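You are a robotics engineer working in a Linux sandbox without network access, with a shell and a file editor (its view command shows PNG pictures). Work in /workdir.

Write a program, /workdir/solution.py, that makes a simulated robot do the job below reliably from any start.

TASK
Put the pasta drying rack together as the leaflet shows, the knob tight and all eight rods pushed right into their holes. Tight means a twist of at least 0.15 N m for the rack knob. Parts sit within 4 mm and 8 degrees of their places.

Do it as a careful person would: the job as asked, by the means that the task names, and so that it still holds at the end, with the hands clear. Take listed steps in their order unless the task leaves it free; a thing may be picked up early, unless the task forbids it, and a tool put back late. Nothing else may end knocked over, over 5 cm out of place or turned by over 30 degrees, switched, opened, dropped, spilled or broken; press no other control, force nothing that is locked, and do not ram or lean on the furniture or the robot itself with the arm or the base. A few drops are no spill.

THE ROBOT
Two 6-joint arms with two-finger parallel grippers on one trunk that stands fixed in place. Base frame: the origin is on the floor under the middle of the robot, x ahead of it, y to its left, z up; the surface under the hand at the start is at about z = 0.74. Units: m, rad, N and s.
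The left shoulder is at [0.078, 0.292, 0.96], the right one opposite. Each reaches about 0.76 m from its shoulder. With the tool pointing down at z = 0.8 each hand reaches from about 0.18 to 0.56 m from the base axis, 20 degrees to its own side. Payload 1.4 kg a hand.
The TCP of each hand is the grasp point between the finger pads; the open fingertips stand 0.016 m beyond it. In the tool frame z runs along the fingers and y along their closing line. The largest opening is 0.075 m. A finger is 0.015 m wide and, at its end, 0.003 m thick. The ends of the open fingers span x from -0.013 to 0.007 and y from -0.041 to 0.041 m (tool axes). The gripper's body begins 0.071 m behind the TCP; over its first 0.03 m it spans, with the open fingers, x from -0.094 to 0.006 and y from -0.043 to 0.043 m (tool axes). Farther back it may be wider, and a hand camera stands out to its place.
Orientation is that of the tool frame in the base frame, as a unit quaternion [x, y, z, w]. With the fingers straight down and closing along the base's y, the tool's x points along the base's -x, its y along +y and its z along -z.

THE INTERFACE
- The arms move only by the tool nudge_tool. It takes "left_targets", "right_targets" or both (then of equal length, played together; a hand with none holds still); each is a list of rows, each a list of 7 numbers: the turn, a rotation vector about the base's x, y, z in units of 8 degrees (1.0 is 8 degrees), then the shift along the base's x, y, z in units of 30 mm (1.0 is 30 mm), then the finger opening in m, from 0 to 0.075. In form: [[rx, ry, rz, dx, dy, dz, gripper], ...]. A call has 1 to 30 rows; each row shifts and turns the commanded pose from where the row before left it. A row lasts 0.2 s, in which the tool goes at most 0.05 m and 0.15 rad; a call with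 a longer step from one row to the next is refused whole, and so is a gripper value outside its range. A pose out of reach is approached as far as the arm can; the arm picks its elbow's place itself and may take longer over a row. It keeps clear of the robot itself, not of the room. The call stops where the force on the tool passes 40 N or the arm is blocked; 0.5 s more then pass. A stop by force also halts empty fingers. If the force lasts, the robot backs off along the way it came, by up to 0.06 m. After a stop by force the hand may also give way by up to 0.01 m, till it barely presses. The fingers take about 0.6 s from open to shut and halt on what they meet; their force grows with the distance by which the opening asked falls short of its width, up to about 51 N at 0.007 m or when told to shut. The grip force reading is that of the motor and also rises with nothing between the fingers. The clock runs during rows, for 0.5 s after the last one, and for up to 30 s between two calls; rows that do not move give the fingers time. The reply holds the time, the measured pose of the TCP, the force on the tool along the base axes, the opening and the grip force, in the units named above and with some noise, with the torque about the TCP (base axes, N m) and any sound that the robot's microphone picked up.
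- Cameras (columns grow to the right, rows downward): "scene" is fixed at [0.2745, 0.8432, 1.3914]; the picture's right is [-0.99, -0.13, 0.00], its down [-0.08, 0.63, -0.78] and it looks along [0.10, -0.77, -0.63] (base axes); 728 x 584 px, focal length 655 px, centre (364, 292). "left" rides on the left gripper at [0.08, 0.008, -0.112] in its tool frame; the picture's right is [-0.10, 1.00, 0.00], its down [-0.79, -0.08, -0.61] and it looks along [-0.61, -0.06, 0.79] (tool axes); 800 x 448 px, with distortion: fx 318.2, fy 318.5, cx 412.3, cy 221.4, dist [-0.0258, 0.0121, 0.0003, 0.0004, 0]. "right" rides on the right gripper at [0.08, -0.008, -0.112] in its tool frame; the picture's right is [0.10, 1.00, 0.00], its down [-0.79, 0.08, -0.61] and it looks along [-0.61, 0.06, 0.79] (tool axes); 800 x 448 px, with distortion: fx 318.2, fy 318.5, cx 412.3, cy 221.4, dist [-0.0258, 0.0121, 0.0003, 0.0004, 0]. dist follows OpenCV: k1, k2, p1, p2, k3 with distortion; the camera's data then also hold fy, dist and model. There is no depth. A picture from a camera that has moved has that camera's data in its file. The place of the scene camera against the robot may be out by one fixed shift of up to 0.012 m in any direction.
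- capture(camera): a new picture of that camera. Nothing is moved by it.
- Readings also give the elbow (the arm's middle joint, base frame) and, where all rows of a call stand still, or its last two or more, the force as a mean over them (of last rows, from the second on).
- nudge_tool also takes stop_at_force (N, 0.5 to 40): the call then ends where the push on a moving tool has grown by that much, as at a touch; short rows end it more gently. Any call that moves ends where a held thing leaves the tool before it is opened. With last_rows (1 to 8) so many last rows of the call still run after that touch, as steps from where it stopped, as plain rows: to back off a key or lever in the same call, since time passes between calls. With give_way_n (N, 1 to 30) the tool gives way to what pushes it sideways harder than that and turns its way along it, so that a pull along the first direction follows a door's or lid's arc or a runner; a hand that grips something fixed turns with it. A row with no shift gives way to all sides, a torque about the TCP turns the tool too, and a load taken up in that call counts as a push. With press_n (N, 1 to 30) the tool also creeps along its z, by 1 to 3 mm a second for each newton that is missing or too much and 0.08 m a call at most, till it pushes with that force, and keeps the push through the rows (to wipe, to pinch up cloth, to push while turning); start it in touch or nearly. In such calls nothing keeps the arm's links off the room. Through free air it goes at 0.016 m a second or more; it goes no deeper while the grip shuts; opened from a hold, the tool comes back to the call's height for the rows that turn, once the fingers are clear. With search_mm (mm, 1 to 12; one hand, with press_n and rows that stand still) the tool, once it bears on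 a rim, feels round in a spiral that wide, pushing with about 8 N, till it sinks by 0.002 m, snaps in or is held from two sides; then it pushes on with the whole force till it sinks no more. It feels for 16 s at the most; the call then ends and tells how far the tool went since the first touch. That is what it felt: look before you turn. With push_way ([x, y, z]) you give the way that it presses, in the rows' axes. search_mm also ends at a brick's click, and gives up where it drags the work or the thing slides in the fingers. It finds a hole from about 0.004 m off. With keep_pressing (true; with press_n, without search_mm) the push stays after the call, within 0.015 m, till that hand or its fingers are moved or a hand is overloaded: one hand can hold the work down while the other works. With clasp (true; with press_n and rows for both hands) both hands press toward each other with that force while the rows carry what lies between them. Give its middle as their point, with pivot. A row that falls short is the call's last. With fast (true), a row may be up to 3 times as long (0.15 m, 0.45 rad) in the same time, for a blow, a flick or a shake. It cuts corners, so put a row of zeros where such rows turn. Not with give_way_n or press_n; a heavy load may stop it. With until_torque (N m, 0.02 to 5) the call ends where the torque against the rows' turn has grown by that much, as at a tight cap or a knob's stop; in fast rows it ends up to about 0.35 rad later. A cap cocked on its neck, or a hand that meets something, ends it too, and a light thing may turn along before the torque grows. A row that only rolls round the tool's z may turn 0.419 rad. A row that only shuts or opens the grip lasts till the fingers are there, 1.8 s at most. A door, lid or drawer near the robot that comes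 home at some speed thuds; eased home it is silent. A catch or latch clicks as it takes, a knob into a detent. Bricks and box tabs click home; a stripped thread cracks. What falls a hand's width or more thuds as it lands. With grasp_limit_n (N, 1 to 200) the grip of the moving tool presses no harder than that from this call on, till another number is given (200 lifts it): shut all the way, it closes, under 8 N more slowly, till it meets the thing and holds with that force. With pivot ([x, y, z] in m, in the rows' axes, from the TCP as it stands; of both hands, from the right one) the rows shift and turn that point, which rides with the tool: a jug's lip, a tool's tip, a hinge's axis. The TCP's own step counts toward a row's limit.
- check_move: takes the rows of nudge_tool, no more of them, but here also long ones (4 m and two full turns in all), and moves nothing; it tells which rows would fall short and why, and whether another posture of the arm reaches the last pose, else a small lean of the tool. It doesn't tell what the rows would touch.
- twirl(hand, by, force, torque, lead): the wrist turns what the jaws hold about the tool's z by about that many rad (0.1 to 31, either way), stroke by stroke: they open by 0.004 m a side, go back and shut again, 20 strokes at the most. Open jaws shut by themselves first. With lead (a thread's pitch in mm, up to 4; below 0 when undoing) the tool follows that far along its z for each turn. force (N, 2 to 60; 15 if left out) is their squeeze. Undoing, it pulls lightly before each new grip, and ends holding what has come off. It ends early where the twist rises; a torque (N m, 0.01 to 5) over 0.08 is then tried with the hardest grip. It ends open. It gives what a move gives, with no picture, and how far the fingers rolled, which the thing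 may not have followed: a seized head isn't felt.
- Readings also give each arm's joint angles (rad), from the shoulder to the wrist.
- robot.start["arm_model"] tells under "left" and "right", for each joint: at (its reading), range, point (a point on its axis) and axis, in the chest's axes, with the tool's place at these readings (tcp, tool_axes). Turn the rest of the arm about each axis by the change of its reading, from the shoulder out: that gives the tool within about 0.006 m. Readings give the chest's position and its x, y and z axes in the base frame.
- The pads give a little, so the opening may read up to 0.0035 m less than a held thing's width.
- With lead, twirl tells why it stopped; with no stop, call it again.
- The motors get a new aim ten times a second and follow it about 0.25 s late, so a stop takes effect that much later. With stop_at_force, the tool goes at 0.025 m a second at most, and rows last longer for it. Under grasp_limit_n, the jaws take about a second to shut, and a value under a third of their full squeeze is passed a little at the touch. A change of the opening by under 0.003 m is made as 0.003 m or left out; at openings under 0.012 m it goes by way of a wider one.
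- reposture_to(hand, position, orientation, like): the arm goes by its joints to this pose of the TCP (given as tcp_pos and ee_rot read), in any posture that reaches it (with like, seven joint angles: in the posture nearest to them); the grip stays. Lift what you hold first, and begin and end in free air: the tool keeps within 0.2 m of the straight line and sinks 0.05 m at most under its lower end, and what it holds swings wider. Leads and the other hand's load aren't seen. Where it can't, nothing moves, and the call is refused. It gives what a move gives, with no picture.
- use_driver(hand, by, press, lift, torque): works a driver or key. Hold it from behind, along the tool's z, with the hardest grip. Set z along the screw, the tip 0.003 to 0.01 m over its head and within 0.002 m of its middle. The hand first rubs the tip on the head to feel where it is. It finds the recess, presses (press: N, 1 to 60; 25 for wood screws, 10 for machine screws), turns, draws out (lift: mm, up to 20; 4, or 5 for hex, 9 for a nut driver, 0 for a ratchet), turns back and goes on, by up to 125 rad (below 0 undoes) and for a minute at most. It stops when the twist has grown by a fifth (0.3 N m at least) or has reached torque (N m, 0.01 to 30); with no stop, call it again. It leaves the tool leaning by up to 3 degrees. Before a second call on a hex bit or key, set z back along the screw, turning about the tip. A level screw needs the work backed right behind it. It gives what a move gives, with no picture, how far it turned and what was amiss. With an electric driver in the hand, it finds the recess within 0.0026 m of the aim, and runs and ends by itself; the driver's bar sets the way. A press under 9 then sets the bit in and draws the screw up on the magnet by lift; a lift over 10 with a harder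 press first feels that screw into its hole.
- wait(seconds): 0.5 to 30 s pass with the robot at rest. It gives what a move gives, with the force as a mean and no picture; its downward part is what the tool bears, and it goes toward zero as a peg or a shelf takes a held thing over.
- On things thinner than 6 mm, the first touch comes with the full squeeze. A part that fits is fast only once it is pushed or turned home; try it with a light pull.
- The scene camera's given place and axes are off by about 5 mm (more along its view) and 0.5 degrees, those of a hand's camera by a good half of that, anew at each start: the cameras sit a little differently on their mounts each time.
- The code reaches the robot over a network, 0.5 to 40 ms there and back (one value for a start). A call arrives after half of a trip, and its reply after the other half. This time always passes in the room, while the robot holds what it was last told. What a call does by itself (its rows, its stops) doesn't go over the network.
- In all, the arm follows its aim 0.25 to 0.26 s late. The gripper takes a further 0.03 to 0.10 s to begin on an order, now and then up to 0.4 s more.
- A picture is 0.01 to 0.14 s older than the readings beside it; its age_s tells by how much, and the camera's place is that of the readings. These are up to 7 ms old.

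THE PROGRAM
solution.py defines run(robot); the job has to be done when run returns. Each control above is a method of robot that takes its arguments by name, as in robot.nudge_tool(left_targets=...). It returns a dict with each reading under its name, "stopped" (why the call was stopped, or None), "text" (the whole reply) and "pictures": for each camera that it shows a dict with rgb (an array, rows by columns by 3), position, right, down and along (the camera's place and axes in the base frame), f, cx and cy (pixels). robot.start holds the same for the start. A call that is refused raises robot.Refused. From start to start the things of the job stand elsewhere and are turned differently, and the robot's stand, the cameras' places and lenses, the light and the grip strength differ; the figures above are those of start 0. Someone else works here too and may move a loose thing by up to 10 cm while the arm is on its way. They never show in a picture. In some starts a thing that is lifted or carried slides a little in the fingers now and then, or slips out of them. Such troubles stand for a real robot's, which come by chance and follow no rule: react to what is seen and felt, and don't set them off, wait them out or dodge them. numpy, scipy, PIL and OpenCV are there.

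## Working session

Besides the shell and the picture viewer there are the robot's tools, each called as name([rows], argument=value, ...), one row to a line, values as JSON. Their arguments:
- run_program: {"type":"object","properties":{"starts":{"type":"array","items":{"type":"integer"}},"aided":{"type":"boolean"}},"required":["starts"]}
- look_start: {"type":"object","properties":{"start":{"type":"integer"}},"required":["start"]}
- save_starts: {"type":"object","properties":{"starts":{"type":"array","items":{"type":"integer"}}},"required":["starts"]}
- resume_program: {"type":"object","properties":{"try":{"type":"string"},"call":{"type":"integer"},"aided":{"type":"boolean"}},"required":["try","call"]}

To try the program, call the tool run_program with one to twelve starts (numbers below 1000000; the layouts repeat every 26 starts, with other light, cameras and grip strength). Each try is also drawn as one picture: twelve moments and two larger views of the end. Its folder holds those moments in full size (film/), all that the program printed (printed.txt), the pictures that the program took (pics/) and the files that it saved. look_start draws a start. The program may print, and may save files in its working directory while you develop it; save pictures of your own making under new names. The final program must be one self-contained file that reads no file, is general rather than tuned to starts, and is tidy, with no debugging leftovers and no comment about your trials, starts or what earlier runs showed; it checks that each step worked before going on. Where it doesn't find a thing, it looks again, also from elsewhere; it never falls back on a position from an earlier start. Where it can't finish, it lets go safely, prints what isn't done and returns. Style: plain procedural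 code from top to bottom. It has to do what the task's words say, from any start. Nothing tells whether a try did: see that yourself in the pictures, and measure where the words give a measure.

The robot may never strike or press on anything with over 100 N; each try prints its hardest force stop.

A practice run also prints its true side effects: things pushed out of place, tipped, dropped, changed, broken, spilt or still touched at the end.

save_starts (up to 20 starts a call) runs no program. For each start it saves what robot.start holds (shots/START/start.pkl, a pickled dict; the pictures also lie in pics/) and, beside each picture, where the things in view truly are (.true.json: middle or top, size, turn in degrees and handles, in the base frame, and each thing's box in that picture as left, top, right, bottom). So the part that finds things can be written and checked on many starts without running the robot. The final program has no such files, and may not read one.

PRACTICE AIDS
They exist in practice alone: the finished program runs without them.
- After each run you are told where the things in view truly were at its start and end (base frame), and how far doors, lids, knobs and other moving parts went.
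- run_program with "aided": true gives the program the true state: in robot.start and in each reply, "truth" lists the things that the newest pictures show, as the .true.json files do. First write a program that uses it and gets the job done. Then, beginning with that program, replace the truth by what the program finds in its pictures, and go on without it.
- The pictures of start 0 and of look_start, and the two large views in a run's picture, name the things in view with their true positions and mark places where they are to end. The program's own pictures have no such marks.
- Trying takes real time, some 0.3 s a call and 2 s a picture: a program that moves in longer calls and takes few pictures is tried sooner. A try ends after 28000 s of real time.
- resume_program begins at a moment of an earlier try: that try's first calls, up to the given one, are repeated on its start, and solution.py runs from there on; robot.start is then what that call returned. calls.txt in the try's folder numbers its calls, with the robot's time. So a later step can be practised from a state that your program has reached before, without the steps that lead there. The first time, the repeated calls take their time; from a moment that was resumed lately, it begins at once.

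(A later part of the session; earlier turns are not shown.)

View /workdir/tmp/m.png

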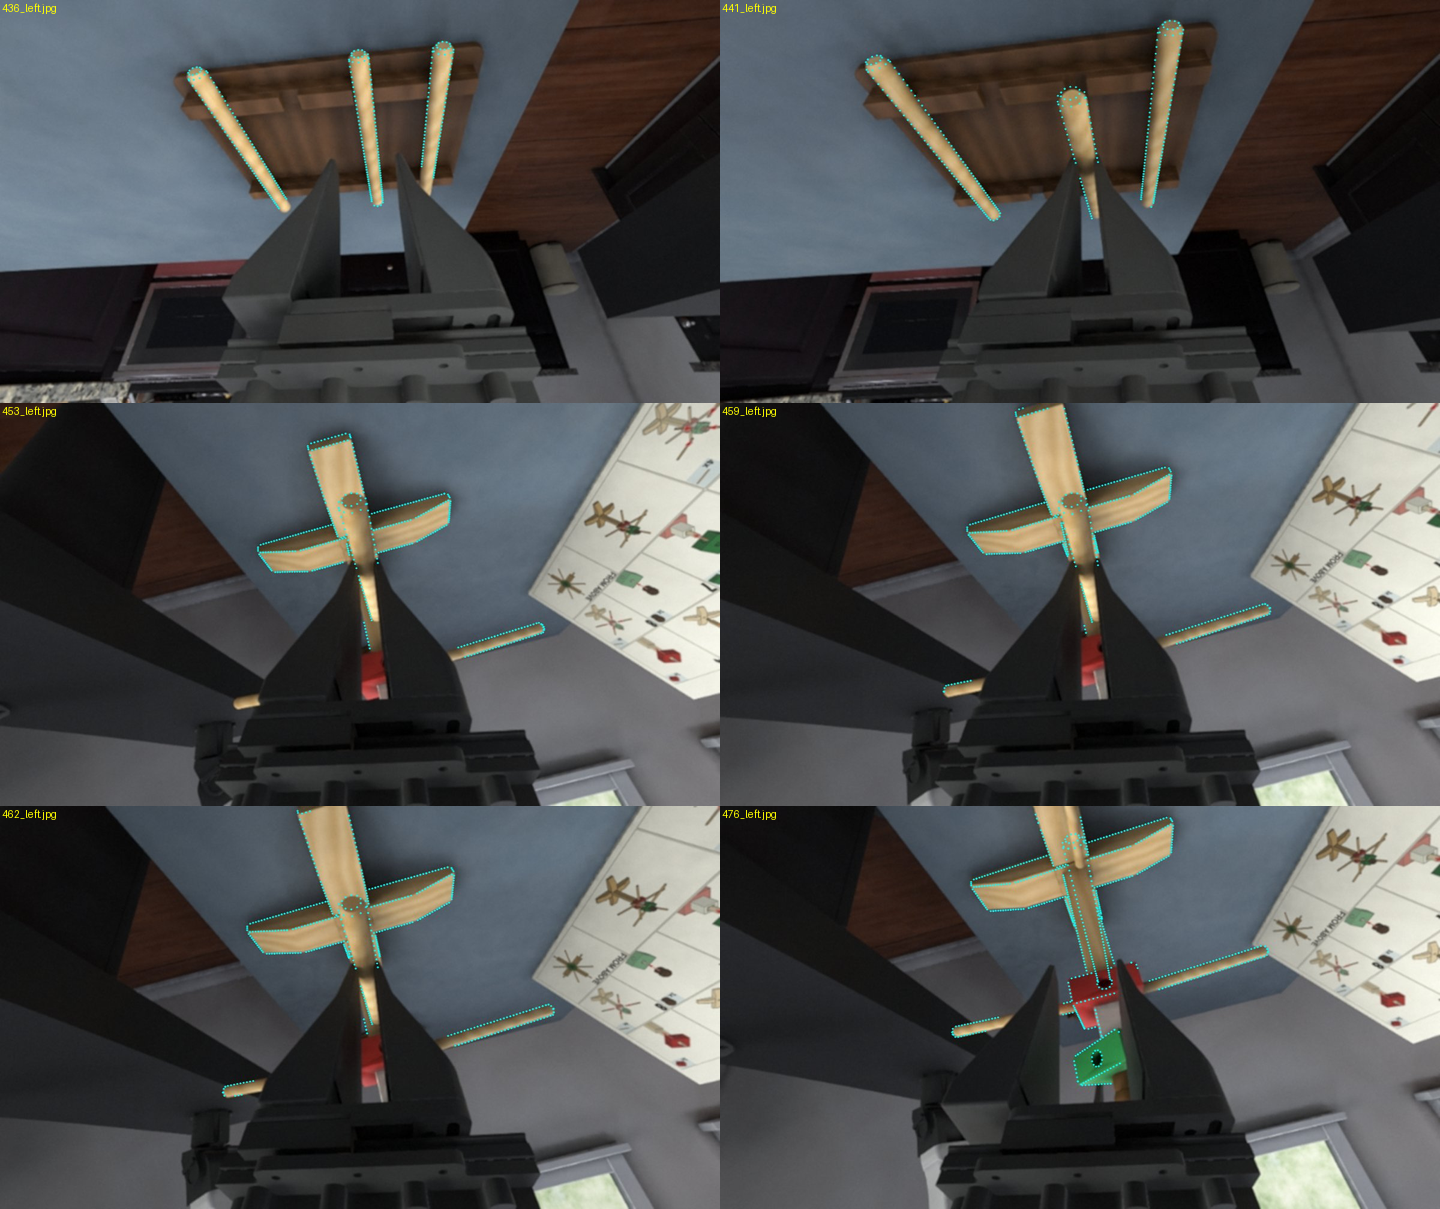

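```bash
cd /workdir; cat src/belief.py
```

```text
# ---------------------------------------------------------------- what is known: one Kalman filter for arms, cameras and parts

STIFFNESS = np.array([80.0, 80.0, 80.0, 10.0, 10.0, 10.0])
# An arm's error figures: each joint's offset, flex, play, backlash and slack; then its trim, its stand and its camera's mount.
OFFSET, SLACK, TRIM, STAND, MOUNT = slice(0, 6), slice(24, 30), slice(30, 33), slice(33, 39), slice(39, 45)
SLACK_SIZE = np.array([0.8, 0.5, 0.5, 1.1, 1.1, 1.1]) * 1e-3
ARM_ERRORS = 1e-3 * np.concatenate([np.zeros(6), [0, 0.8, 0.5, 7, 7, 0], [0, 0, 0, 1, 2, 0], [-2.5, -0.4, -0.1, -0.1, -0.6, -0.5], np.zeros(21)])
ARM_DOUBT = 1e-3 * np.concatenate([[15, 15, 15, 55, 50, 50], [0.5, 0.7, 1, 5, 6, 3], [0, 0, 0, 1.5, 1.5, 1], [1.2, 0.4, 0.3, 0.5, 0.5, 0.5],
                                   1e3 * SLACK_SIZE, [5, 5, 5], [2.5, 2.5, 2.5, 12, 12, 5], [2.5, 2.5, 4.5, 6, 6, 6]])
LINK_CENTRES = np.array([[0, 1, 0, 0, 0, 0], [0, 0.5, 0.5, 0, 0, 0], [0, 0, 0.5, 0.5, 0, 0], [0, 0, 0, 0.3, 0.7, 0], [0, 0, 0, 0, 1, 0], [0, 0, 0, 0, 1, 0]])
LINK_WEIGHTS = np.triu(np.tile(9.81 * np.array([0, 1.24, 0.85, 0.46, 0.35, 0.55]), (6, 1)))
NAMES = ["scene"] + list(SHAPES)
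SLOT = {hand: slice(45 * i, 45 * i + 45) for i, hand in enumerate(SIDE)}
SLOT.update({name: slice(90 + 6 * i, 96 + 6 * i) for i, name in enumerate(NAMES)})
SIZE = 90 + 6 * len(NAMES)

ARMS = {}
THINGS = {}
WORLD = {}


def moved(T, twist):
    return T @ pose(twist[:3], turn(twist[3:]))


def skew(v):
    return np.array([[0, -v[2], v[1]], [v[2], 0, -v[0]], [-v[1], v[0], 0]])


def adjoint(T):
    A = np.zeros((6, 6))
    A[:3, :3] = A[3:, 3:] = T[:3, :3]
    A[:3, 3:] = skew(T[:3, 3]) @ T[:3, :3]
    return A


def arm_doubt(hand):
    """The covariance of an arm's error figures; its trim about cancels what the others do to the fingertips over the table."""
    T = pose([0.38, 0.2 * SIDE[hand], 0.85], tool_axes(-0.3 * SIDE[hand], 0))
    A = np.eye(45)
    A[TRIM, OFFSET] = -jacobian(hand, solve_arm(hand, T)[0])[:3]
    A[TRIM, STAND][:, 3:] = skew(T[:3, 3] - arm_base(hand))
    return A @ np.diag(ARM_DOUBT ** 2) @ A.T


def error_terms(hand, q):
    """The matrix that turns an arm's error figures into the difference between true and read joint angles.

    The trim is a fixed shift of the TCP that the joints make up, which takes much of them where the elbow is nearly straight."""
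    points, axes, T = chain(hand, q)
    centres = LINK_CENTRES @ points + np.array([0, 0, 0, 0, 0.03, 0.09])[:, None] * T[..., None, :3, 2]
    torque = cross(LINK_WEIGHTS @ centres - LINK_WEIGHTS.sum(1)[:, None] * points, axes)[..., 2] + ARMS[hand]["load"]
    J = np.concatenate([cross(axes, T[..., None, :3, 3] - points), axes], -1)
    one = np.ones_like(torque)
    terms = [np.eye(6) * d[..., None] for d in (one, torque - [0, 9, 4.2, 0, 0, 0], np.tanh(torque / 0.06), one * ARMS[hand]["way"], one)]
    return np.concatenate(terms + [np.linalg.solve(J @ J.swapaxes(-1, -2) + 1e-4 * np.eye(6), J[..., :3])], -1)


def true_joints(hand, q=None):
    q = ARMS[hand]["q"] if q is None else q
    return q + error_terms(hand, q) @ ARMS[hand]["errors"][:33]


def readings_for(hand, true):
    """The joint readings that go with true joint angles."""
    q = true = np.asarray(true)
    for _ in range(25):
        miss = true - true_joints(hand, q)
        q = np.maximum(q + miss, [-9, -9, STRAIGHT + 0.25, -9, -9, -9])
        if np.abs(miss).max() < 2e-4:
            break
    return q


def stand_pose(hand):
    return moved(pose(arm_base(hand)), ARMS[hand]["errors"][STAND]) @ pose(-arm_base(hand))


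def tool_state(hand):
    """The true pose of the tool, and its twist in the base frame for each figure of the filter."""
    q, stand = ARMS[hand]["q"], stand_pose(hand)
    terms = error_terms(hand, q)
    points, axes, T = chain(hand, q + terms @ ARMS[hand]["errors"][:33])
    J = np.zeros((6, SIZE))
    J[:, SLOT[hand]][:, :33] = adjoint(stand) @ np.vstack([cross(points, axes).T, axes.T]) @ terms
    J[:, SLOT[hand]][:, STAND] = adjoint(pose(arm_base(hand)))
    return stand @ T, J


def tool_pose(hand):
    return stand_pose(hand) @ forward(hand, true_joints(hand))


def joints_for(hand, T):
    """The true joint angles for poses of the tool, and the room left to the limits of these and of their readings."""
    true, room = solve_arm(hand, inv(stand_pose(hand)) @ T)
    inward = np.maximum(0.0, rz(-SIDE[hand] * true[..., 0])[..., 0] @ -ARMS[hand]["errors"][TRIM]) / 0.129
    read_bend = np.maximum(0.3, 1.24 * np.sqrt(inward))
    spare = true[..., 2] - STRAIGHT - read_bend - inward / read_bend
    room = np.array(np.minimum(np.where(room < 0, room, limit_room(true)), 0.04 + np.minimum(spare, 0.25 * spare)))
    close = (room > 0) & (limit_room(true) < 0.35)
    room[close] = np.minimum(room[close], limit_room(2 * true[close] - true_joints(hand, true[close])))
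    return true, room


def state(name):
    """The pose of a hand or a thing, and its twist in the base frame for each figure of the filter."""
    if name in SIDE:
        return tool_state(name)
    thing = THINGS[name]
    T, J = state(thing["parent"]) if thing["parent"] else (np.eye(4), np.zeros((6, SIZE)))
    T = T @ thing["T"]
    J[:, SLOT[name]] += adjoint(T)
    return T, J


def where(name):
    if name in SIDE:
        return tool_pose(name)
    parent = THINGS[name]["parent"]
    return where(parent) @ THINGS[name]["T"] if parent else THINGS[name]["T"].copy()


def mount_pose(hand):
    return moved(ARMS[hand]["mount"], ARMS[hand]["errors"][MOUNT])


def camera_state(pic):
    if pic["camera"] == "scene":
        return state("scene")
    hand = pic["camera"]
    T, J = tool_state(hand)
    T = T @ mount_pose(hand)
    J[:, SLOT[hand]][:, MOUNT] += adjoint(T)
    return T, J


def known():
    return [name for name in SHAPES if name in THINGS]


def missing():
    return [name for name in SHAPES if name not in THINGS]


def carrier(name):
    """The hand that carries a thing, or None."""
    while name and name not in SIDE:
        name = THINGS[name]["parent"]
    return name


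def loosen(name, doubt, frame=None):
    """Adds doubt about a thing's pose: three shifts and three turns in a frame, or about its middle along the base's axes."""
    T = where(name)
    A = adjoint(inv(T) @ (pose(T[:3, 3]) if frame is None else frame))
    WORLD["P"][SLOT[name], SLOT[name]] += A @ np.diag(np.square(doubt)) @ A.T


def put(name, T, doubt, parent=None):
    """Starts afresh on a thing, at the pose T in its parent's frame."""
    THINGS[name] = {"T": T.copy(), "parent": parent}
    WORLD["P"][SLOT[name], :] = WORLD["P"][:, SLOT[name]] = 0
    loosen(name, doubt)


def hand_over(name, parent):
    """From now on the thing moves with another parent; what is known about it is kept."""
    T, J = state(name)
    base, K = state(parent) if parent else (np.eye(4), 0)
    A, P = adjoint(inv(T)) @ (J - K), WORLD["P"]
    rows = A @ P
    P[SLOT[name], :], P[:, SLOT[name]] = rows, rows.T
    P[SLOT[name], SLOT[name]] = rows @ A.T
    THINGS[name] = {"T": inv(base) @ T, "parent": parent}


def relabel(name, T):
    """Gives a part the pose T, in which it looks the same as before."""
    S = inv(where(name)) @ T
    A, P = adjoint(inv(S)), WORLD["P"]
    THINGS[name]["T"] = THINGS[name]["T"] @ S
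    P[SLOT[name], :] = A @ P[SLOT[name], :]
    P[:, SLOT[name]] = P[:, SLOT[name]] @ A.T


def forget(name):
    """A part is no longer where it was, and neither is anything that sat on it."""
    for child in [child for child in known() if THINGS[child]["parent"] == name]:
        forget(child)
    del THINGS[name]
    WORLD["rack"] = [part for part in WORLD["rack"] if part != name]
    WORLD["holes"] = {hole: rod for hole, rod in WORLD["holes"].items() if rod != name}
    WORLD["home"] = WORLD["home"] & set(WORLD["holes"])
    WORLD["tight"] = WORLD["tight"] and name != KNOB


def snapshot():
    return {hand: ARMS[hand]["errors"] for hand in SIDE}, {name: thing["T"] for name, thing in THINGS.items()}


def restore(saved, change=np.zeros(SIZE)):
    for hand, errors in saved[0].items():
        ARMS[hand]["errors"] = errors + change[SLOT[hand]]
    for name, T in saved[1].items():
        THINGS[name]["T"] = moved(T, change[SLOT[name]])


def note_joints(hand, q):
    """Takes in new joint readings; the part of the arm's error that follows no rule fades as the joints move."""
    arm, P = ARMS[hand], WORLD["P"]
    step = q - arm["q"]
    arm["way"] = np.clip(arm["way"] + step / 0.003, -1, 1)
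    arm["q"] = q
    keep = np.exp(-np.abs(step).sum() / 1.2)
    index = np.arange(SIZE)[SLOT[hand]][SLACK]
    arm["errors"] = arm["errors"].copy()
    arm["errors"][SLACK] *= keep
    P[index, :] *= keep
    P[:, index] *= keep
    P[index, index] += (1 - keep ** 2) * SLACK_SIZE ** 2


def develop(pic, camera):
    """Adds the smoothed picture and its colour maps; colours are judged against the table's, as this camera sees it."""
    pic = dict(pic, camera=camera)
    tint = tints(pic["rgb"])
    C = camera_state(pic)[0]
    grid = np.array([(x, y, TABLE) for x in np.arange(0.38, 0.64, 0.01) for y in np.arange(-0.5, 0.5, 0.01)])
    P = apply(inv(C), grid)
    uv = project(pic, P)
    seen = in_frame(pic, P, uv)
    solids, balls = screens(pic, C, [])
    seen[seen] = ~(behind_solids(P[seen], solids, 0.004) | behind_balls(P[seen], balls))
    if seen.sum() > 150:
        values = lookup(tint, uv[seen][None])[0]
        values = values[values[:, 0] < np.percentile(values[:, 0], 30) + 0.05]
        WORLD["table tint"].setdefault(camera, []).append(np.median(values, 0))
    table_tints = WORLD["table tint"].get(camera, [np.array([-0.2, 0.0, 4.5])])
    pic["smooth"] = cv2.GaussianBlur(pic["rgb"].astype(np.float32), (0, 0), 0.6)
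    pic["maps"] = colour_maps(tint - np.median(table_tints, 0))
    return pic


def screens(pic, C, names):
    """The convex bodies and balls, in the camera's frame, that can hide things: the robot and the named parts."""
    solids, balls = [TRUNK_SOLID[None] @ C], []
    for hand in SIDE:
        solids.append(gripper_solids(round(ARMS[hand]["width"], 3)) @ inv(tool_pose(hand)) @ C)
        if hand != pic["camera"]:
            centres, radii = arm_balls(hand, [true_joints(hand)], 0.0)
            radii = radii + (pic["camera"] == "scene") * np.where(radii > 0.04, 0.035, 0.012)
            balls.append(np.column_stack([apply(inv(C), centres[0]), radii])[FINGER_BALLS:])
    solids += [SHAPES[name]["solids"] @ inv(where(name)) @ C for name in names]
    return np.vstack(solids), np.vstack(balls)


def view_of(pic, names):
    """The visible edge samples of the named things, as they are believed to lie."""
    C = camera_state(pic)[0]
    solids, balls = screens(pic, C, [])
    poses = {name: inv(C) @ where(name) for name in THINGS if name in SHAPES}
    bodies = {name: SHAPES[name]["solids"] @ inv(T) for name, T in poses.items()}
    found = {}
    for name in names:
        sight = unit(poses[name][:3, 3])
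        near = [bodies[n] for n, T in poses.items() if n != name and np.linalg.norm(np.cross(T[:3, 3], sight)) < 0.28]
        S = edge_samples(pic, SHAPES[name], poses[name], np.vstack([solids] + near), balls)
        if S["weight"].sum() > 5:
            found[name] = S
    return found


def relative_state(pic, names):
    """The things' poses in the camera's frame, and their own twists for each figure of the filter."""
    C, K = camera_state(pic)
    states = [state(name) for name in names]
    return [inv(C) @ T for T, _ in states], np.vstack([adjoint(inv(T)) @ (J - K) for T, J in states])


def picture_doubt(pic, name, T):
    """What one picture cannot tell of a thing's pose T in the camera's frame, however many edges it shows."""
    sight = T[:3, 3] @ T[:3, :3] * (0.03 if carrier(name) == pic["camera"] else 0.012 if name == KNOB else 0.004)
    return block_diag(np.eye(3) * (7e-4 * max(T[2, 3], 0.15)) ** 2 + np.outer(sight, sight), np.eye(3) * 0.002 ** 2)


def fit_picture(pic, names):
    """Bends the belief until the named things' edges lie on the picture's.

    Returns how well each thing agrees (0 to 1) and the covariance that would follow."""
    saved, P = snapshot(), WORLD["P"]
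    change, shrink = np.zeros(SIZE), 1.0
    names = list(view_of(pic, names))
    if not names:
        return {}, P
    count = len(names)
    poses, A = relative_state(pic, names)
    floor = block_diag(*[picture_doubt(pic, name, T) for name, T in zip(names, poses)])
    first = A @ P @ A.T
    own = np.zeros(6 * count)
    for _ in range(9):
        views = view_of(pic, names)
        poses, A = relative_state(pic, names)
        prior = A @ P @ A.T + floor
        start = A @ change + own
        twist = own.copy()
        widest = 0.0
        for i, name in enumerate(names):
            if name in views:
                S, k = views[name], slice(6 * i, 6 * i + 6)
                J = edge_rows(pic, S, poses[i])[1]
                S["spread"] = np.clip(shrink * np.minimum(1.5 * np.sqrt(np.abs(((J @ first[k, k]) * J).sum(1))) + 1, 24), 0.8, None)
                widest = max(widest, S["spread"].max())
                find_edges(pic, SHAPES[name]["colour"], S, int(2 * S["spread"].max() + 2))
        for _ in range(3):
            H, pull = np.zeros((6 * count, 6 * count)), np.zeros(6 * count)
            for i, name in enumerate(names):
                if name in views:
                    S, k = views[name], slice(6 * i, 6 * i + 6)
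                    now, S["J"] = edge_rows(pic, S, moved(poses[i], twist[k]))
                    gap, S["trust"] = match_edges(S, now, S["spread"])
                    w = S["trust"] * S["weight"] / S["spread"] ** 2 * np.where(S["rim"], 1, np.minimum(1, 2 / S["spread"]))
                    H[k, k], pull[k] = S["J"].T @ (S["J"] * w[:, None]), S["J"].T @ (w * gap)
            gain = np.linalg.inv(np.eye(6 * count) + H @ prior)
            force = gain @ (pull + H @ (start + twist - own))
            twist = prior @ force - start + own
        change, own = P @ A.T @ force, floor @ force
        restore(saved, change)
        if widest < 0.81:
            break
        shrink *= 0.6
    AP = A @ P
    after = P - AP.T @ gain @ H @ AP
    return {name: agreement(S) for name, S in views.items()}, (after + after.T) / 2


def agreement(S):
    """The share of a thing's edges that were found, with an eye on the direction in which the fewest were."""
    found = np.minimum(1, S["trust"] / np.where(S["rim"], 0.45, 0.3))
    weight = S["weight"] * np.where(S["rim"], 1, 0.5)
    n = S["normal"]
    spare = 1.5 * np.eye(2)
    least = eigh(n.T @ (n * (weight * found)[:, None]) + 0.7 * spare, n.T @ (n * weight[:, None]) + spare, eigvals_only=True)[0]
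    return float(np.sqrt(max(least, 0) * (weight @ found) / weight.sum()))


def measure(pic, names, need=0.62):
    """Updates the belief from the things that the picture agrees with, and returns each one's agreement.

    One that does not agree at first is tried again by itself, once the others have set the camera right."""
    saved, scores = snapshot(), {}
    while names:
        now, P = fit_picture(pic, names)
        scores.update(now)
        names = [name for name in now if now[name] >= need]
        if len(names) == len(now):
            WORLD["P"] = P
            break
        restore(saved)
    for name in [name for name in scores if names and name not in names]:
        saved = snapshot()
        now, P = fit_picture(pic, [name])
        scores[name] = now.get(name, 0.0)
        if scores[name] >= need:
            WORLD["P"] = P
        else:
            restore(saved)
    return scores


def take_in(A, miss, doubt):
    """Updates the belief from a plain measurement: A times the filter's figures lies off by miss."""
    P = WORLD["P"]
    gain = np.linalg.solve(A @ P @ A.T + np.diag(np.square(doubt)), A @ P).T
    restore(snapshot(), gain @ miss)
    P = P - gain @ A @ P
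    WORLD["P"] = (P + P.T) / 2


def measure_arc(pic, name, centre, axis, inside, outside):
    """Updates the belief from the upper half of a circle, as wide as a rod, that parts two of the picture's maps on a thing."""
    (T,), A = relative_state(pic, [name])
    side, angles = unit(np.cross(axis, UP)), np.linspace(-1.75, 1.75, 21)[:, None]
    spokes = np.cos(angles) * np.cross(side, axis) + np.sin(angles) * side
    inner, outer = (project(pic, apply(T @ inv(where(name)), centre + radius * spokes)) for radius in (0.0041, 0.0059))
    shifts = np.mgrid[-7:7.1:0.25, -7:7.1:0.25].reshape(2, -1).T
    merit = (lookup(inside, inner + shifts[:, None]) * lookup(outside, outer + shifts[:, None])).mean(1)
    if merit.max() > 0.17:
        weights = np.maximum(merit - 0.75 * merit.max(), 0)
        spread, ways = eigh(np.cov(shifts.T, aweights=weights, bias=True))
        X = np.tile(apply(inv(where(name)), centre + 0.003 * spokes[10]), (2, 1))
        J = edge_rows(pic, {"X": X, "uv": project(pic, apply(T, X)), "normal": ways.T}, T)[1]
        take_in(J @ A, np.average(shifts, 0, weights) @ ways, np.sqrt(spread + (0.15 / merit.max()) ** 2))


def aim_camera(pic, names):
    """Turns a hand camera's believed pose until the named parts lie on patches of their colours."""
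    C, J = camera_state(pic)
    A = adjoint(inv(C)) @ J
    spread, centre = A @ WORLD["P"] @ A.T, np.zeros(6)
    solids, balls = screens(pic, C, [])
    points = {}
    for name in names:
        P = apply(inv(C) @ where(name), SHAPES[name]["balls"][:, :3])
        P = P[in_frame(pic, P, project(pic, P), -30) & ~behind_solids(P, solids, 0.004) & ~behind_balls(P, balls)]
        if len(P):
            points[name] = P
    if len(points) < 2:
        return
    inverse, chance = np.linalg.inv(spread), np.random.default_rng(0)
    for blur, count in ((5, 4000), (3, 1500), (2, 1000), (1.5, 1000)):
        twists = chance.multivariate_normal(centre, spread, count)
        turns = Rotation.from_rotvec(twists[:, 3:]).as_matrix()
        soft = {colour: cv2.GaussianBlur(pic["maps"][colour], (0, 0), blur) for colour in {SHAPES[n]["colour"] for n in points}}
        merit = -0.03 * ((twists @ inverse) * twists).sum(1)
        for name, P in points.items():
            P = (P - twists[:, None, :3]) @ turns
            uv = project(pic, P)
            merit += np.where(in_frame(pic, P, uv, 0), lookup(soft[SHAPES[name]["colour"]], uv), 0.3).mean(1)
        best = twists[np.argsort(-merit)[:30]]
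        centre, spread = best[:8].mean(0), np.cov(best.T) + 0.05 * spread
    take_in(A[3:], centre[3:] + np.cross(unit(np.vstack(list(points.values())).mean(0)), centre[:3]) / 0.5, [0.012, 0.012, 0.03])


# ---------------------------------------------------------------- the robot's body

TRUNK_BOXES = [(pose([0.05, 0, 0.83]), np.array([0.125, 0.44, 0.032])), (pose([-0.03, 0, 1.3]), np.array([0.04, 0.04, 0.5])),
               (pose([0.06, 0.3, 0.92]), np.array([0.05, 0.055, 0.08])), (pose([0.06, -0.3, 0.92]), np.array([0.05, 0.055, 0.08]))]
TRUNK_SOLID = solid([(x, y, z) for x in (-0.075, 0.18) for y in (-0.445, 0.445) for z in (0.79, 0.862)])
FINGER = np.array([(-0.002, 0.002, 0.013, 0.003), (0.003, 0.002, 0.012, 0.003), (0.002, 0.003, 0.003, 0.004), (-0.01, 0.003, 0.002, 0.004),
                   (0.001, 0.005, -0.012, 0.006), (-0.018, 0.005, -0.012, 0.006), (-0.002, 0.009, -0.032, 0.01), (-0.028, 0.009, -0.032, 0.01),
                   (-0.007, 0.015, -0.057, 0.015), (-0.033, 0.015, -0.057, 0.015), (-0.058, 0.015, -0.06, 0.015)])
FINGER_BALLS, NO_BALLS = 2 * len(FINGER), np.zeros((0, 4))
PALM = np.array([(x, y, -0.085, 0.019) for x in (-0.011, -0.044, -0.077) for y in (-0.027, 0, 0.027)]
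                + [(-0.044, 0, -0.125, 0.036), (-0.044, 0, -0.166, 0.038), (0.0, 0, -0.125, 0.011), (0.02, 0, -0.122, 0.011),
                   (0.04, 0, -0.12, 0.011), (0.06, 0, -0.118, 0.011), (0.082, 0, -0.115, 0.023)])


def hand_balls(width):
    return np.vstack([FINGER * [1, s, 1, 1] + [0, s * width / 2, 0, 0] for s in (-1, 1)] + [PALM])


def arm_balls(hand, Q, width, extra=NO_BALLS):
    """Balls that cover the arm, and extra ones in the tool frame, for each row of joint angles: centres and radii."""
    local = np.vstack([hand_balls(width), extra])
    points, axes, T = chain(hand, Q)
    bulge, (shoulder, elbow, wrist, knuckle) = SIDE[hand] * axes[:, 4], points[:, 1:5].swapaxes(0, 1)
    links = [knuckle + 0.055 * bulge, (wrist + knuckle) / 2 + 0.04 * bulge, wrist]
    links += [elbow + (wrist - elbow) * f for f in (0.8, 0.6, 0.4, 0.2, 0)] + [shoulder + (elbow - shoulder) * f for f in (0.8, 0.6, 0.4)]
    centres = np.concatenate([local[:, :3] @ T[:, :3, :3].swapaxes(1, 2) + T[:, None, :3, 3], np.stack(links, 1)], 1)
    radii = np.concatenate([local[:, 3], [0.038, 0.036, 0.042, 0.04, 0.042, 0.045, 0.055, 0.055, 0.048, 0.04, 0.038]])
    return apply(stand_pose(hand), centres), radii
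```

```bash
cd /workdir; cat src/finding.py | sed -n 1,200p; cat src/vision.py
```

```text
# ---------------------------------------------------------------- finding things on the table

CELL = 0.002
FIELD_X, FIELD_Y = np.arange(0.16, 0.92, CELL), np.arange(-0.68, 0.68, CELL)
ROD_ON_REST, ROD_ROW = 0.019, (-0.0635, -0.0212, 0.0212, 0.0635)


def lying(name):
    """The ways in which a part lies about, the usual one first: height of its middle, its turn, half length and width, and yaw symmetry."""
    if name in (LOWER, UPPER):
        return [(0.014, np.eye(3), 0.118, 0.02, np.pi)]
    if name == POST:
        return [(0.013, ry(np.pi / 2), 0.128, 0.012, 2 * np.pi)]
    if name in (RED, GREEN):
        return [(0.012, np.eye(3), HUB_HALF, HUB_HALF, np.pi / 2), (HUB_HALF, rx(np.pi / 2), HUB_HALF, 0.014, np.pi)]
    if name == SPACER:
        return [(0.017, np.eye(3), 0.015, 0.015, np.pi / 2), (0.014, ry(np.pi / 2), 0.017, 0.014, np.pi)]
    if name == KNOB:
        return [(0.016, np.eye(3), 0.015, 0.015, 0.0), (0.0155, ry(np.pi / 2 - 0.09), 0.016, 0.015, 2 * np.pi)]
    return [(height, ry(np.pi / 2), ROD_HALF, 0.005, np.pi) for height in (ROD_ON_REST, 0.005)]


def top_view(pic, colour, height):
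    """A colour map laid on a level plane; rows run along the base's x, columns along its y."""
    x, y = np.meshgrid(FIELD_X, FIELD_Y, indexing="ij")
    P = apply(inv(camera_state(pic)[0]), np.dstack([x, y, np.full_like(x, TABLE + height)]))
    uv = project(pic, P)
    return lookup(pic["maps"][colour], uv) * in_frame(pic, P, uv, 1).astype(np.float32)


def likely_places(pic, name, way, count, row=(0.0,)):
    """The places (x, y, yaw) where a patch of the part's colour and size lies, or a row of such patches side by side."""
    height, _, length, width, period = way
    image = top_view(pic, SHAPES[name]["colour"], height)
    if name in (SPACER, KNOB):
        surround = 0.7 * image + 0.5 * (1 - top_view(pic, "table", height))
    else:
        surround = image
    cells = int((np.hypot(length, max(row)) + 0.035) / CELL)
    x, y = CELL * np.mgrid[-cells:cells + 1, -cells:cells + 1]
    yaws = np.arange(0, min(period, np.pi) - 0.01, min(0.26, 0.8 * width / length + 0.02)) if period else [0.0]
    scores = []
    for yaw in yaws:
        across = np.min([np.abs(y * np.cos(yaw) - x * np.sin(yaw) - offset) for offset in row], 0)
        beyond = np.maximum(np.abs(x * np.cos(yaw) + y * np.sin(yaw)) - length, across - width)
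        inner, outer = (beyond < 0).astype(np.float32), ((beyond > 0.6 * width) & (beyond < 0.6 * width + 0.012)).astype(np.float32)
        scores.append(cv2.filter2D(image, -1, inner / inner.sum()) - cv2.filter2D(surround, -1, outer / outer.sum()))
    best, turn_index = np.max(scores, 0), np.argmax(scores, 0)
    x, y = np.meshgrid(FIELD_X, FIELD_Y, indexing="ij")
    places = []
    while len(places) < count and best.max() > 0.2:
        i, j = np.unravel_index(best.argmax(), best.shape)
        yaw, dx, dy = yaws[turn_index[i, j]], x - FIELD_X[i], y - FIELD_Y[j]
        places.append((FIELD_X[i], FIELD_Y[j], yaw))
        best[(np.abs(dx * np.cos(yaw) + dy * np.sin(yaw)) < length + 0.02) & (np.abs(dy * np.cos(yaw) - dx * np.sin(yaw)) < width + 0.012)] = 0
    return places


def overlaps(name, T):
    """The known parts in whose room a part at T would lie."""
    balls = SHAPES[name]["balls"]
    centres = apply(T, balls[:, :3])
    return [other for other in THINGS if other in SHAPES and other != name
            and (box_distance(centres, part_boxes(other, where(other))) < 0.3 * balls[:, 3]).mean() > 0.15]


def try_place(pic, name, T, doubt, frame=None):
    """Fits one part from a guess, the camera taken as it is believed; returns the agreement and the fitted pose."""
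    P, before = WORLD["P"], THINGS.get(name)
    WORLD["P"] = np.zeros((SIZE, SIZE))
    put(name, T, np.zeros(6))
    loosen(name, doubt, frame)
    score = fit_picture(pic, [name])[0].get(name, 0.0)
    T = where(name)
    S = view_of(pic, [name]).get(name)
    whole = outline(SHAPES[name], apply(inv(T), camera_state(pic)[0][:3, 3]))[0]
    WORLD["P"] = P
    del THINGS[name]
    if before:
        THINGS[name] = before
    return (score * min(1.0, len(S["X"]) / len(whole) / 0.55) if S else 0.0), T


def misleading(pic, name, T):
    """Whether a place shows a part's colour anyway: the floor beyond the table's edge, or a known part high up in front of it."""
    C = camera_state(pic)[0]
    raised = [SHAPES[other]["solids"] @ inv(where(other)) @ C for other in known() if other != name and where(other)[2, 3] > TABLE + 0.05]
    covered = raised and behind_solids(apply(inv(C) @ T, SHAPES[name]["balls"][:, :3]), np.vstack(raised), 0.007).mean() > 0.5
    return T[0, 3] < WORLD["table"][0] - 0.01 or covered


def suits_rests(name, T):
    """The rests are brown wood too: the knob is not looked for on one, nor a rod along a ridge. A rod lies high only on a rest."""
    on_rests = [inv(rest) @ T for rest in WORLD["rests"]]
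    on_rests = [L for L in on_rests if (np.abs(L[:2, 3]) < np.add([0.06, 0.09], 0.01 * (name == KNOB))).all()]
    if name in RODS and len(WORLD["rests"]) == 2:
        along_ridge = any(abs(L[0, 2]) < 0.5 and abs(L[0, 3]) > 0.03 for L in on_rests)
        return bool(on_rests) == (T[2, 3] > TABLE + 0.012) and not along_ridge
    return name != KNOB or not on_rests


def try_lying(pic, name, way, x, y, yaw):
    """Fits a part that lies in the given way near a place; returns the agreement and the pose."""
    T = pose([x, y, TABLE + way[0]], rz(yaw) @ way[1])
    if overlaps(name, T) or misleading(pic, name, T) or not suits_rests(name, T):
        return 0.0, T
    score, T = try_place(pic, name, T, [0.006, 0.006, 0.001, 0.005, 0.005, 0.04 + 0.002 / way[2]])
    return score, pose([T[0, 3], T[1, 3], TABLE + way[0]], rz(yaw_of(T[:3, :3] @ way[1].T)) @ way[1])


def enter(name, T):
    put(name, T, [0.012, 0.012, 0.0005 if name in RODS else 1e-4, 0.001, 0.001, 0.06])


def search(pic, names, fallen, need=0.72):
    """Looks in one picture for parts whose places are not known, fallen over if need be, and enters those that it finds."""
    tries = []
    for name in names:
        for way in lying(name)[:1 + fallen]:
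            for x, y, yaw in likely_places(pic, name, way, 10 if name in RODS else 4):
                for extra in np.arange(0, way[4] + 1e-6 - 0.5, 0.52 if name in (SPACER, KNOB) else np.pi) if way[4] else (0,):
                    tries.append((*try_lying(pic, name, way, x, y, yaw + extra), name))
    for score, T, name in sorted(tries, key=lambda t: -t[0]):
        if score >= need and name not in THINGS and not overlaps(name, T):
            enter(name, T)
            if name in RODS and T[2, 3] > TABLE + 0.012:
                loosen(name, [0, 0, 0.003, 0.05, 0.05, 0])


def search_rests(pic):
    """Looks for rests with their four rods, and enters those that it finds."""
    way = lying(RODS[0])[0]
    found = []
    for x, y, yaw in likely_places(pic, RODS[0], way, 4, ROD_ROW):
        rest = pose([x, y, TABLE + 0.008], rz(yaw))
        if all(np.linalg.norm(T[:2, 3] - [x, y]) > 0.12 for T in WORLD["rests"]):
            fits = [try_lying(pic, RODS[0], way, *apply(rest, [0, offset, 0])[:2], yaw) for offset in ROD_ROW]
            good = [(T, offset) for (score, T), offset in zip(fits, ROD_ROW) if score > 0.7]
            if len(good) == 4:
                R = rz(yaw + np.mean([wrap(np.arctan2(T[1, 2], T[0, 2]) - yaw, np.pi) for T, _ in good]))
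                middle = np.mean([T[:3, 3] - offset * R[:, 1] for T, offset in good], 0)
                found.append((sum(score for score, _ in fits), pose([*middle[:2], TABLE], R)))
    for _, rest in sorted(found, key=lambda f: -f[0]):
        if len(WORLD["rests"]) < 2 and all(np.linalg.norm(T[:2, 3] - rest[:2, 3]) > 0.12 for T in WORLD["rests"]):
            for rod, offset in zip(RODS[4 * len(WORLD["rests"]):], ROD_ROW):
                enter(rod, rest @ pose([0, offset, way[0]], way[1]))
            WORLD["rests"].append(rest)


def yaw_of(R):
    return np.arctan2(R[1, 0] - R[0, 1], R[0, 0] + R[1, 1])


def find_leaflet(pic):
    """The leaflet's card as a box: the leaning rectangle that best covers a patch of paper colour."""
    C = inv(camera_state(pic)[0])
    inner = [(0, y, z) for y in np.linspace(-0.205, 0.205, 9) for z in np.linspace(0.012, 0.29, 6)]
    outer = [(0, y, -0.015) for y in np.linspace(-0.2, 0.2, 15)] + [(0, y, z) for y in (-0.235, 0.235) for z in np.linspace(0.01, 0.15, 4)]
    places = np.array([(x, y, TABLE) for x in np.arange(0.5, 1.0, 0.01) for y in np.arange(-0.35, 0.35, 0.01)])
    best = (0.45, None)
    for yaw in np.radians(np.arange(-36, 37, 3)):
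        R = rz(yaw) @ ry(np.pi / 6)
        P = apply(C, places[:, None] + np.array(inner + outer) @ R.T)
        uv = project(pic, P)
        seen = in_frame(pic, P, uv, 1)
        paper, table = lookup(pic["maps"]["white"], uv), lookup(pic["maps"]["table"], uv)
        score = np.where(seen, paper - table, 0.3)[:, :len(inner)].mean(1) * np.where(seen, table, 0.3)[:, len(inner):].mean(1)
        if score.max() > best[0]:
            best = (score.max(), pose(places[score.argmax()] + R @ [0.05, 0, 0.15], R))
    return best


def find_table_edge(pic):
    """How sharply the table's colour sets in at its near edge, and the x of that edge."""
    x, y = np.meshgrid(np.arange(0.15, 0.5, 0.003), np.arange(-0.45, 0.45, 0.01), indexing="ij")
    P = apply(inv(camera_state(pic)[0]), np.dstack([x, y, np.full_like(x, TABLE)]))
    share = lookup(pic["maps"]["table"], project(pic, P)).mean(1)
    rise = share[4:] - share[:-4]
    return rise.max(), x[rise.argmax() + 2, 0]


def part_boxes(name, T, grow=0.0):
    return [(T @ pose(box[:3]), box[3:] + grow) for box in SHAPES[name]["boxes"]]


def box_distance(points, boxes, reach=0.11):
    """The signed distance from each point to the nearest of the boxes, up to a reach."""
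    flat = np.reshape(points, (-1, 3))
    nearest, heights = np.full(len(flat), reach), flat[:, 2].copy()
    for T, half in boxes:
        span = np.abs(T[:3, :3]) @ half + reach
        near = np.flatnonzero(np.abs(heights - T[2, 3]) < span[2])
        near = near[np.abs(flat[near, 1] - T[1, 3]) < span[1]]
        if len(near):
            x, y, z = np.abs(T[:3, :3].T @ (flat[near] - T[:3, 3]).T) - half[:, None]
            outside = np.sqrt(np.maximum(x, 0) ** 2 + np.maximum(y, 0) ** 2 + np.maximum(z, 0) ** 2)
            nearest[near] = np.minimum(nearest[near], outside + np.minimum(np.maximum(x, np.maximum(y, z)), 0))
    return nearest.reshape(np.shape(points)[:-1])


# ---------------------------------------------------------------- pictures

def project(pic, X):
    """Pixels of points given in the camera's frame."""
    k1, k2, p1, p2, k3 = pic.get("dist", np.zeros(5))
    z = np.maximum(X[..., 2], 0.01)
    x, y = X[..., 0] / z, X[..., 1] / z
    r2 = np.minimum(x * x + y * y, 4.0)
    k = 1 + r2 * (k1 + r2 * (k2 + r2 * k3))
    return np.stack([pic["cx"] + pic["f"] * (x * k + 2 * p1 * x * y + p2 * (r2 + 2 * x * x)),
                     pic["cy"] + pic.get("fy", pic["f"]) * (y * k + p1 * (r2 + 2 * y * y) + 2 * p2 * x * y)], -1)


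def stated_pose(pic):
    u, _, v = np.linalg.svd(np.array([pic["right"], pic["down"], pic["along"]]).T)
    return pose(pic["position"], u @ v)


def in_frame(pic, P, uv, border=5):
    h, w = pic["rgb"].shape[:2]
    return (P[..., 2] > 0.03) & (uv[..., 0] > border) & (uv[..., 0] < w - 1 - border) & (uv[..., 1] > border) & (uv[..., 1] < h - 1 - border)


def lookup(image, uv):
    return cv2.remap(image, uv.astype(np.float32), None, cv2.INTER_LINEAR, borderMode=cv2.BORDER_REPLICATE)


def ramp(x, zero, one):
    return np.clip((x - zero) / (one - zero), 0, 1)


def tints(rgb):
    """Per pixel: red against blue, green against both, and lightness, all as logarithms."""
    L = np.log(cv2.GaussianBlur(rgb.astype(np.float32), (0, 0), 0.8) + 4)
    return np.dstack([L[..., 0] - L[..., 2], L[..., 1] - (L[..., 0] + L[..., 2]) / 2, L.mean(2)])


def colour_maps(tint):
    """How much each pixel looks like each material, from its tint relative to the table's.

    The loose maps also take in what lies in shade, in glare or in the light thrown back by a coloured neighbour."""
    u, v, light = tint[..., 0], tint[..., 1], tint[..., 2]
    warm = ramp(u, 0.25, 0.45) * ramp(v, -0.22, -0.12) * ramp(v, 0.3, 0.2)
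    pale = ramp(u, 0.04, 0.12) * ramp(u, 0.48, 0.38) * ramp(np.abs(v), 0.12, 0.06)
    maps = {"red": ramp(v, -0.15, -0.3) * ramp(u, 0.4, 0.6),
            "green": ramp(v, 0.18, 0.35) * ramp(u, 0.5, 0.3),
            "wood": warm * ramp(v, -0.01, 0.035) * ramp(light, -1.1, -0.6),
            "brown": warm * ramp(v, 0.06, 0.02) * ramp(light, 0.2, -0.2),
            "white": pale * ramp(light, -0.5, -0.2),
            "table": ramp(np.abs(u), 0.14, 0.07) * ramp(np.abs(v), 0.1, 0.05) * ramp(np.abs(light), 0.9, 0.6),
            "loose red": ramp(v, -0.07, -0.18) * ramp(u, 0.25, 0.45),
            "loose green": ramp(v, 0.08, 0.18) * ramp(u, 0.45, 0.28),
            "loose wood": warm * ramp(v, -0.01, 0.035) * ramp(light, -2.3, -1.7),
            "loose brown": ramp(u, 0.2, 0.4) * ramp(v, -0.16, -0.08) * ramp(v, 0.22, 0.14) * ramp(light, 0.55, 0.15),
            "loose white": pale * ramp(light, -0.7, -0.3)}
    return {name: m.astype(np.float32) for name, m in maps.items()}


def outline(shape, eye):
    """The edge samples that face an eye in the shape's frame: point, tangent, way out, and whether on the silhouette."""
    E = shape["edges"]
    sight = eye - E[:, :3]
    sight /= np.linalg.norm(sight, axis=1, keepdims=True)
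    facing = np.column_stack([(sight * E[:, 6:9]).sum(1), (sight * E[:, 9:12]).sum(1)])
    keep = facing.max(1) > 0.12
    X, tangent, out, rim = E[keep, :3], E[keep, 3:6], (E[:, 6:9] + E[:, 9:12])[keep], facing[keep].min(1) < 0.06
    r, z, nr, nz = shape["lathe"].T
    c = (r + nz / nr * (z - eye[2])) / (np.hypot(eye[0], eye[1]) + 1e-9)
    ok = np.abs(c) < 0.95
    for s in (-1, 1) if ok.any() else ():
        a = np.arctan2(eye[1], eye[0]) + s * np.arccos(c[ok])
        P = np.column_stack([r[ok] * np.cos(a), r[ok] * np.sin(a), z[ok]])
        normal = np.column_stack([nr[ok] * np.cos(a), nr[ok] * np.sin(a), nz[ok]])
        along = np.cross(normal, eye - P)
        X, out, rim = np.vstack([X, P]), np.vstack([out, normal]), np.concatenate([rim, np.ones(len(P), bool)])
        tangent = np.vstack([tangent, along / np.linalg.norm(along, axis=1, keepdims=True)])
    return X, tangent, out, rim


def behind_solids(P, solids, grow):
    """Which points are hidden by convex bodies, all in the camera's frame."""
    slope = solids[:, :, :3] @ P.T
    t = (grow - solids[:, :, 3:]) / np.where(np.abs(slope) < 1e-9, 1e-9, slope)
    enter = np.where(slope <= -1e-9, t, 0).max(1)
    leave = np.where(slope > -1e-9, t, 1).min(1)
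    return (np.maximum(enter, 0) < np.minimum(leave, 1)).any(0)


def behind_balls(P, balls):
    reach = np.linalg.norm(P, axis=1) + 1e-9
    along = balls[:, :3] @ P.T / reach
    aside = (balls[:, :3] ** 2).sum(1)[:, None] - along ** 2
    return ((aside < balls[:, 3:] ** 2) & (along > 0.01) & (along < reach)).any(0)


def edge_samples(pic, shape, T, solids, balls):
    """The visible edge samples of a shape whose pose in the camera's frame is T."""
    X, tangent, out, rim = outline(shape, inv(T)[:3, 3])
    P = apply(T, X)
    uv = project(pic, P)
    along = project(pic, P + 1e-3 * tangent @ T[:3, :3].T) - uv
    size = np.linalg.norm(along, axis=1) + 1e-9
    keep = in_frame(pic, P, uv) & (size * P[:, 2] > 2e-4 * pic["f"])
    keep[keep] = ~behind_solids(P[keep], shape["solids"] @ inv(T), -2e-4)
    keep[keep] = ~(behind_solids(P[keep], solids, 0.001) | behind_balls(P[keep], balls))
    normal = np.column_stack([along[:, 1], -along[:, 0]]) / size[:, None]
    outward = ((project(pic, P + 1e-3 * out @ T[:3, :3].T) - uv) * normal).sum(1)
    normal[outward < 0] *= -1
    return {"X": X[keep], "uv": uv[keep], "normal": normal[keep], "rim": rim[keep], "weight": np.minimum(1, 0.7 * size[keep])}


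def find_edges(pic, colour, S, reach):
    """Adds to each sample the four likeliest edges along its normal: their offsets and merits."""
    count = len(S["uv"])
    k = np.arange(-reach - 4, reach + 4.1, 0.5)
    along = np.column_stack([-S["normal"][:, 1], S["normal"][:, 0]])
    at = S["uv"][:, None, None] + k[:, None] * S["normal"][:, None, None] + np.arange(-2, 3)[:, None, None] * along[:, None, None]
    at = at.reshape(count * 5, len(k), 2).astype(np.float32)
    profile = cv2.remap(pic["smooth"], at, None, cv2.INTER_CUBIC, borderMode=cv2.BORDER_REPLICATE).reshape(count, 5, -1, 3).mean(1)
    likeness = lookup(pic["maps"]["loose " + colour], at).reshape(count, 5, -1).mean(1)
    slope = np.pad(np.linalg.norm(profile[:, 2:] - profile[:, :-2], axis=2), ((0, 0), (1, 1)))
    mid, before, after = slope[:, 8:-8], slope[:, 7:-9], slope[:, 9:-7]
    inside, outside = np.maximum(likeness[:, 3:-13], likeness[:, 5:-11]), likeness[:, 14:-2]
    as_rim = (0.05 + 0.95 * inside) * (1 - 0.5 * outside)
    as_crease = 0.05 + 0.55 * np.minimum(1, 2 * np.minimum(inside, outside) + 0.5 * np.maximum(inside, outside))
    merit = ((mid > before) & (mid >= after)) * mid ** 2 / (mid ** 2 + 25) * np.where(S["rim"][:, None], as_rim, as_crease)
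    offset = k[8:-8] + 0.25 * (after - before) / np.maximum(2 * mid - before - after, 1e-6) + 0.15 * S["rim"][:, None]
    best = np.argsort(-merit, 1)[:, :4]
    S["offset"], S["merit"] = np.take_along_axis(offset, best, 1), np.take_along_axis(merit, best, 1)


def edge_rows(pic, S, T):
    """How far each sample lies along its normal under the pose T, and how that changes with a twist of the shape."""
    P = apply(T, S["X"])
    uv = project(pic, P)
    g = np.column_stack([((project(pic, P + 1e-5 * T[:3, i]) - uv) * S["normal"]).sum(1) for i in range(3)]) / 1e-5
    return ((uv - S["uv"]) * S["normal"]).sum(1), np.hstack([g, np.cross(S["X"], g)])


def match_edges(S, now, spread):
    """For each sample, the way to its edge and the trust in that."""
    gap = S["offset"] - now[:, None]
    w = S["merit"] * np.exp(-0.5 * (gap / np.reshape(spread, (-1, 1))) ** 2)
    total = w.sum(1)
    return (w * gap).sum(1) / np.maximum(total, 1e-9), np.minimum(total, 1) * total / (total + 0.05)
```

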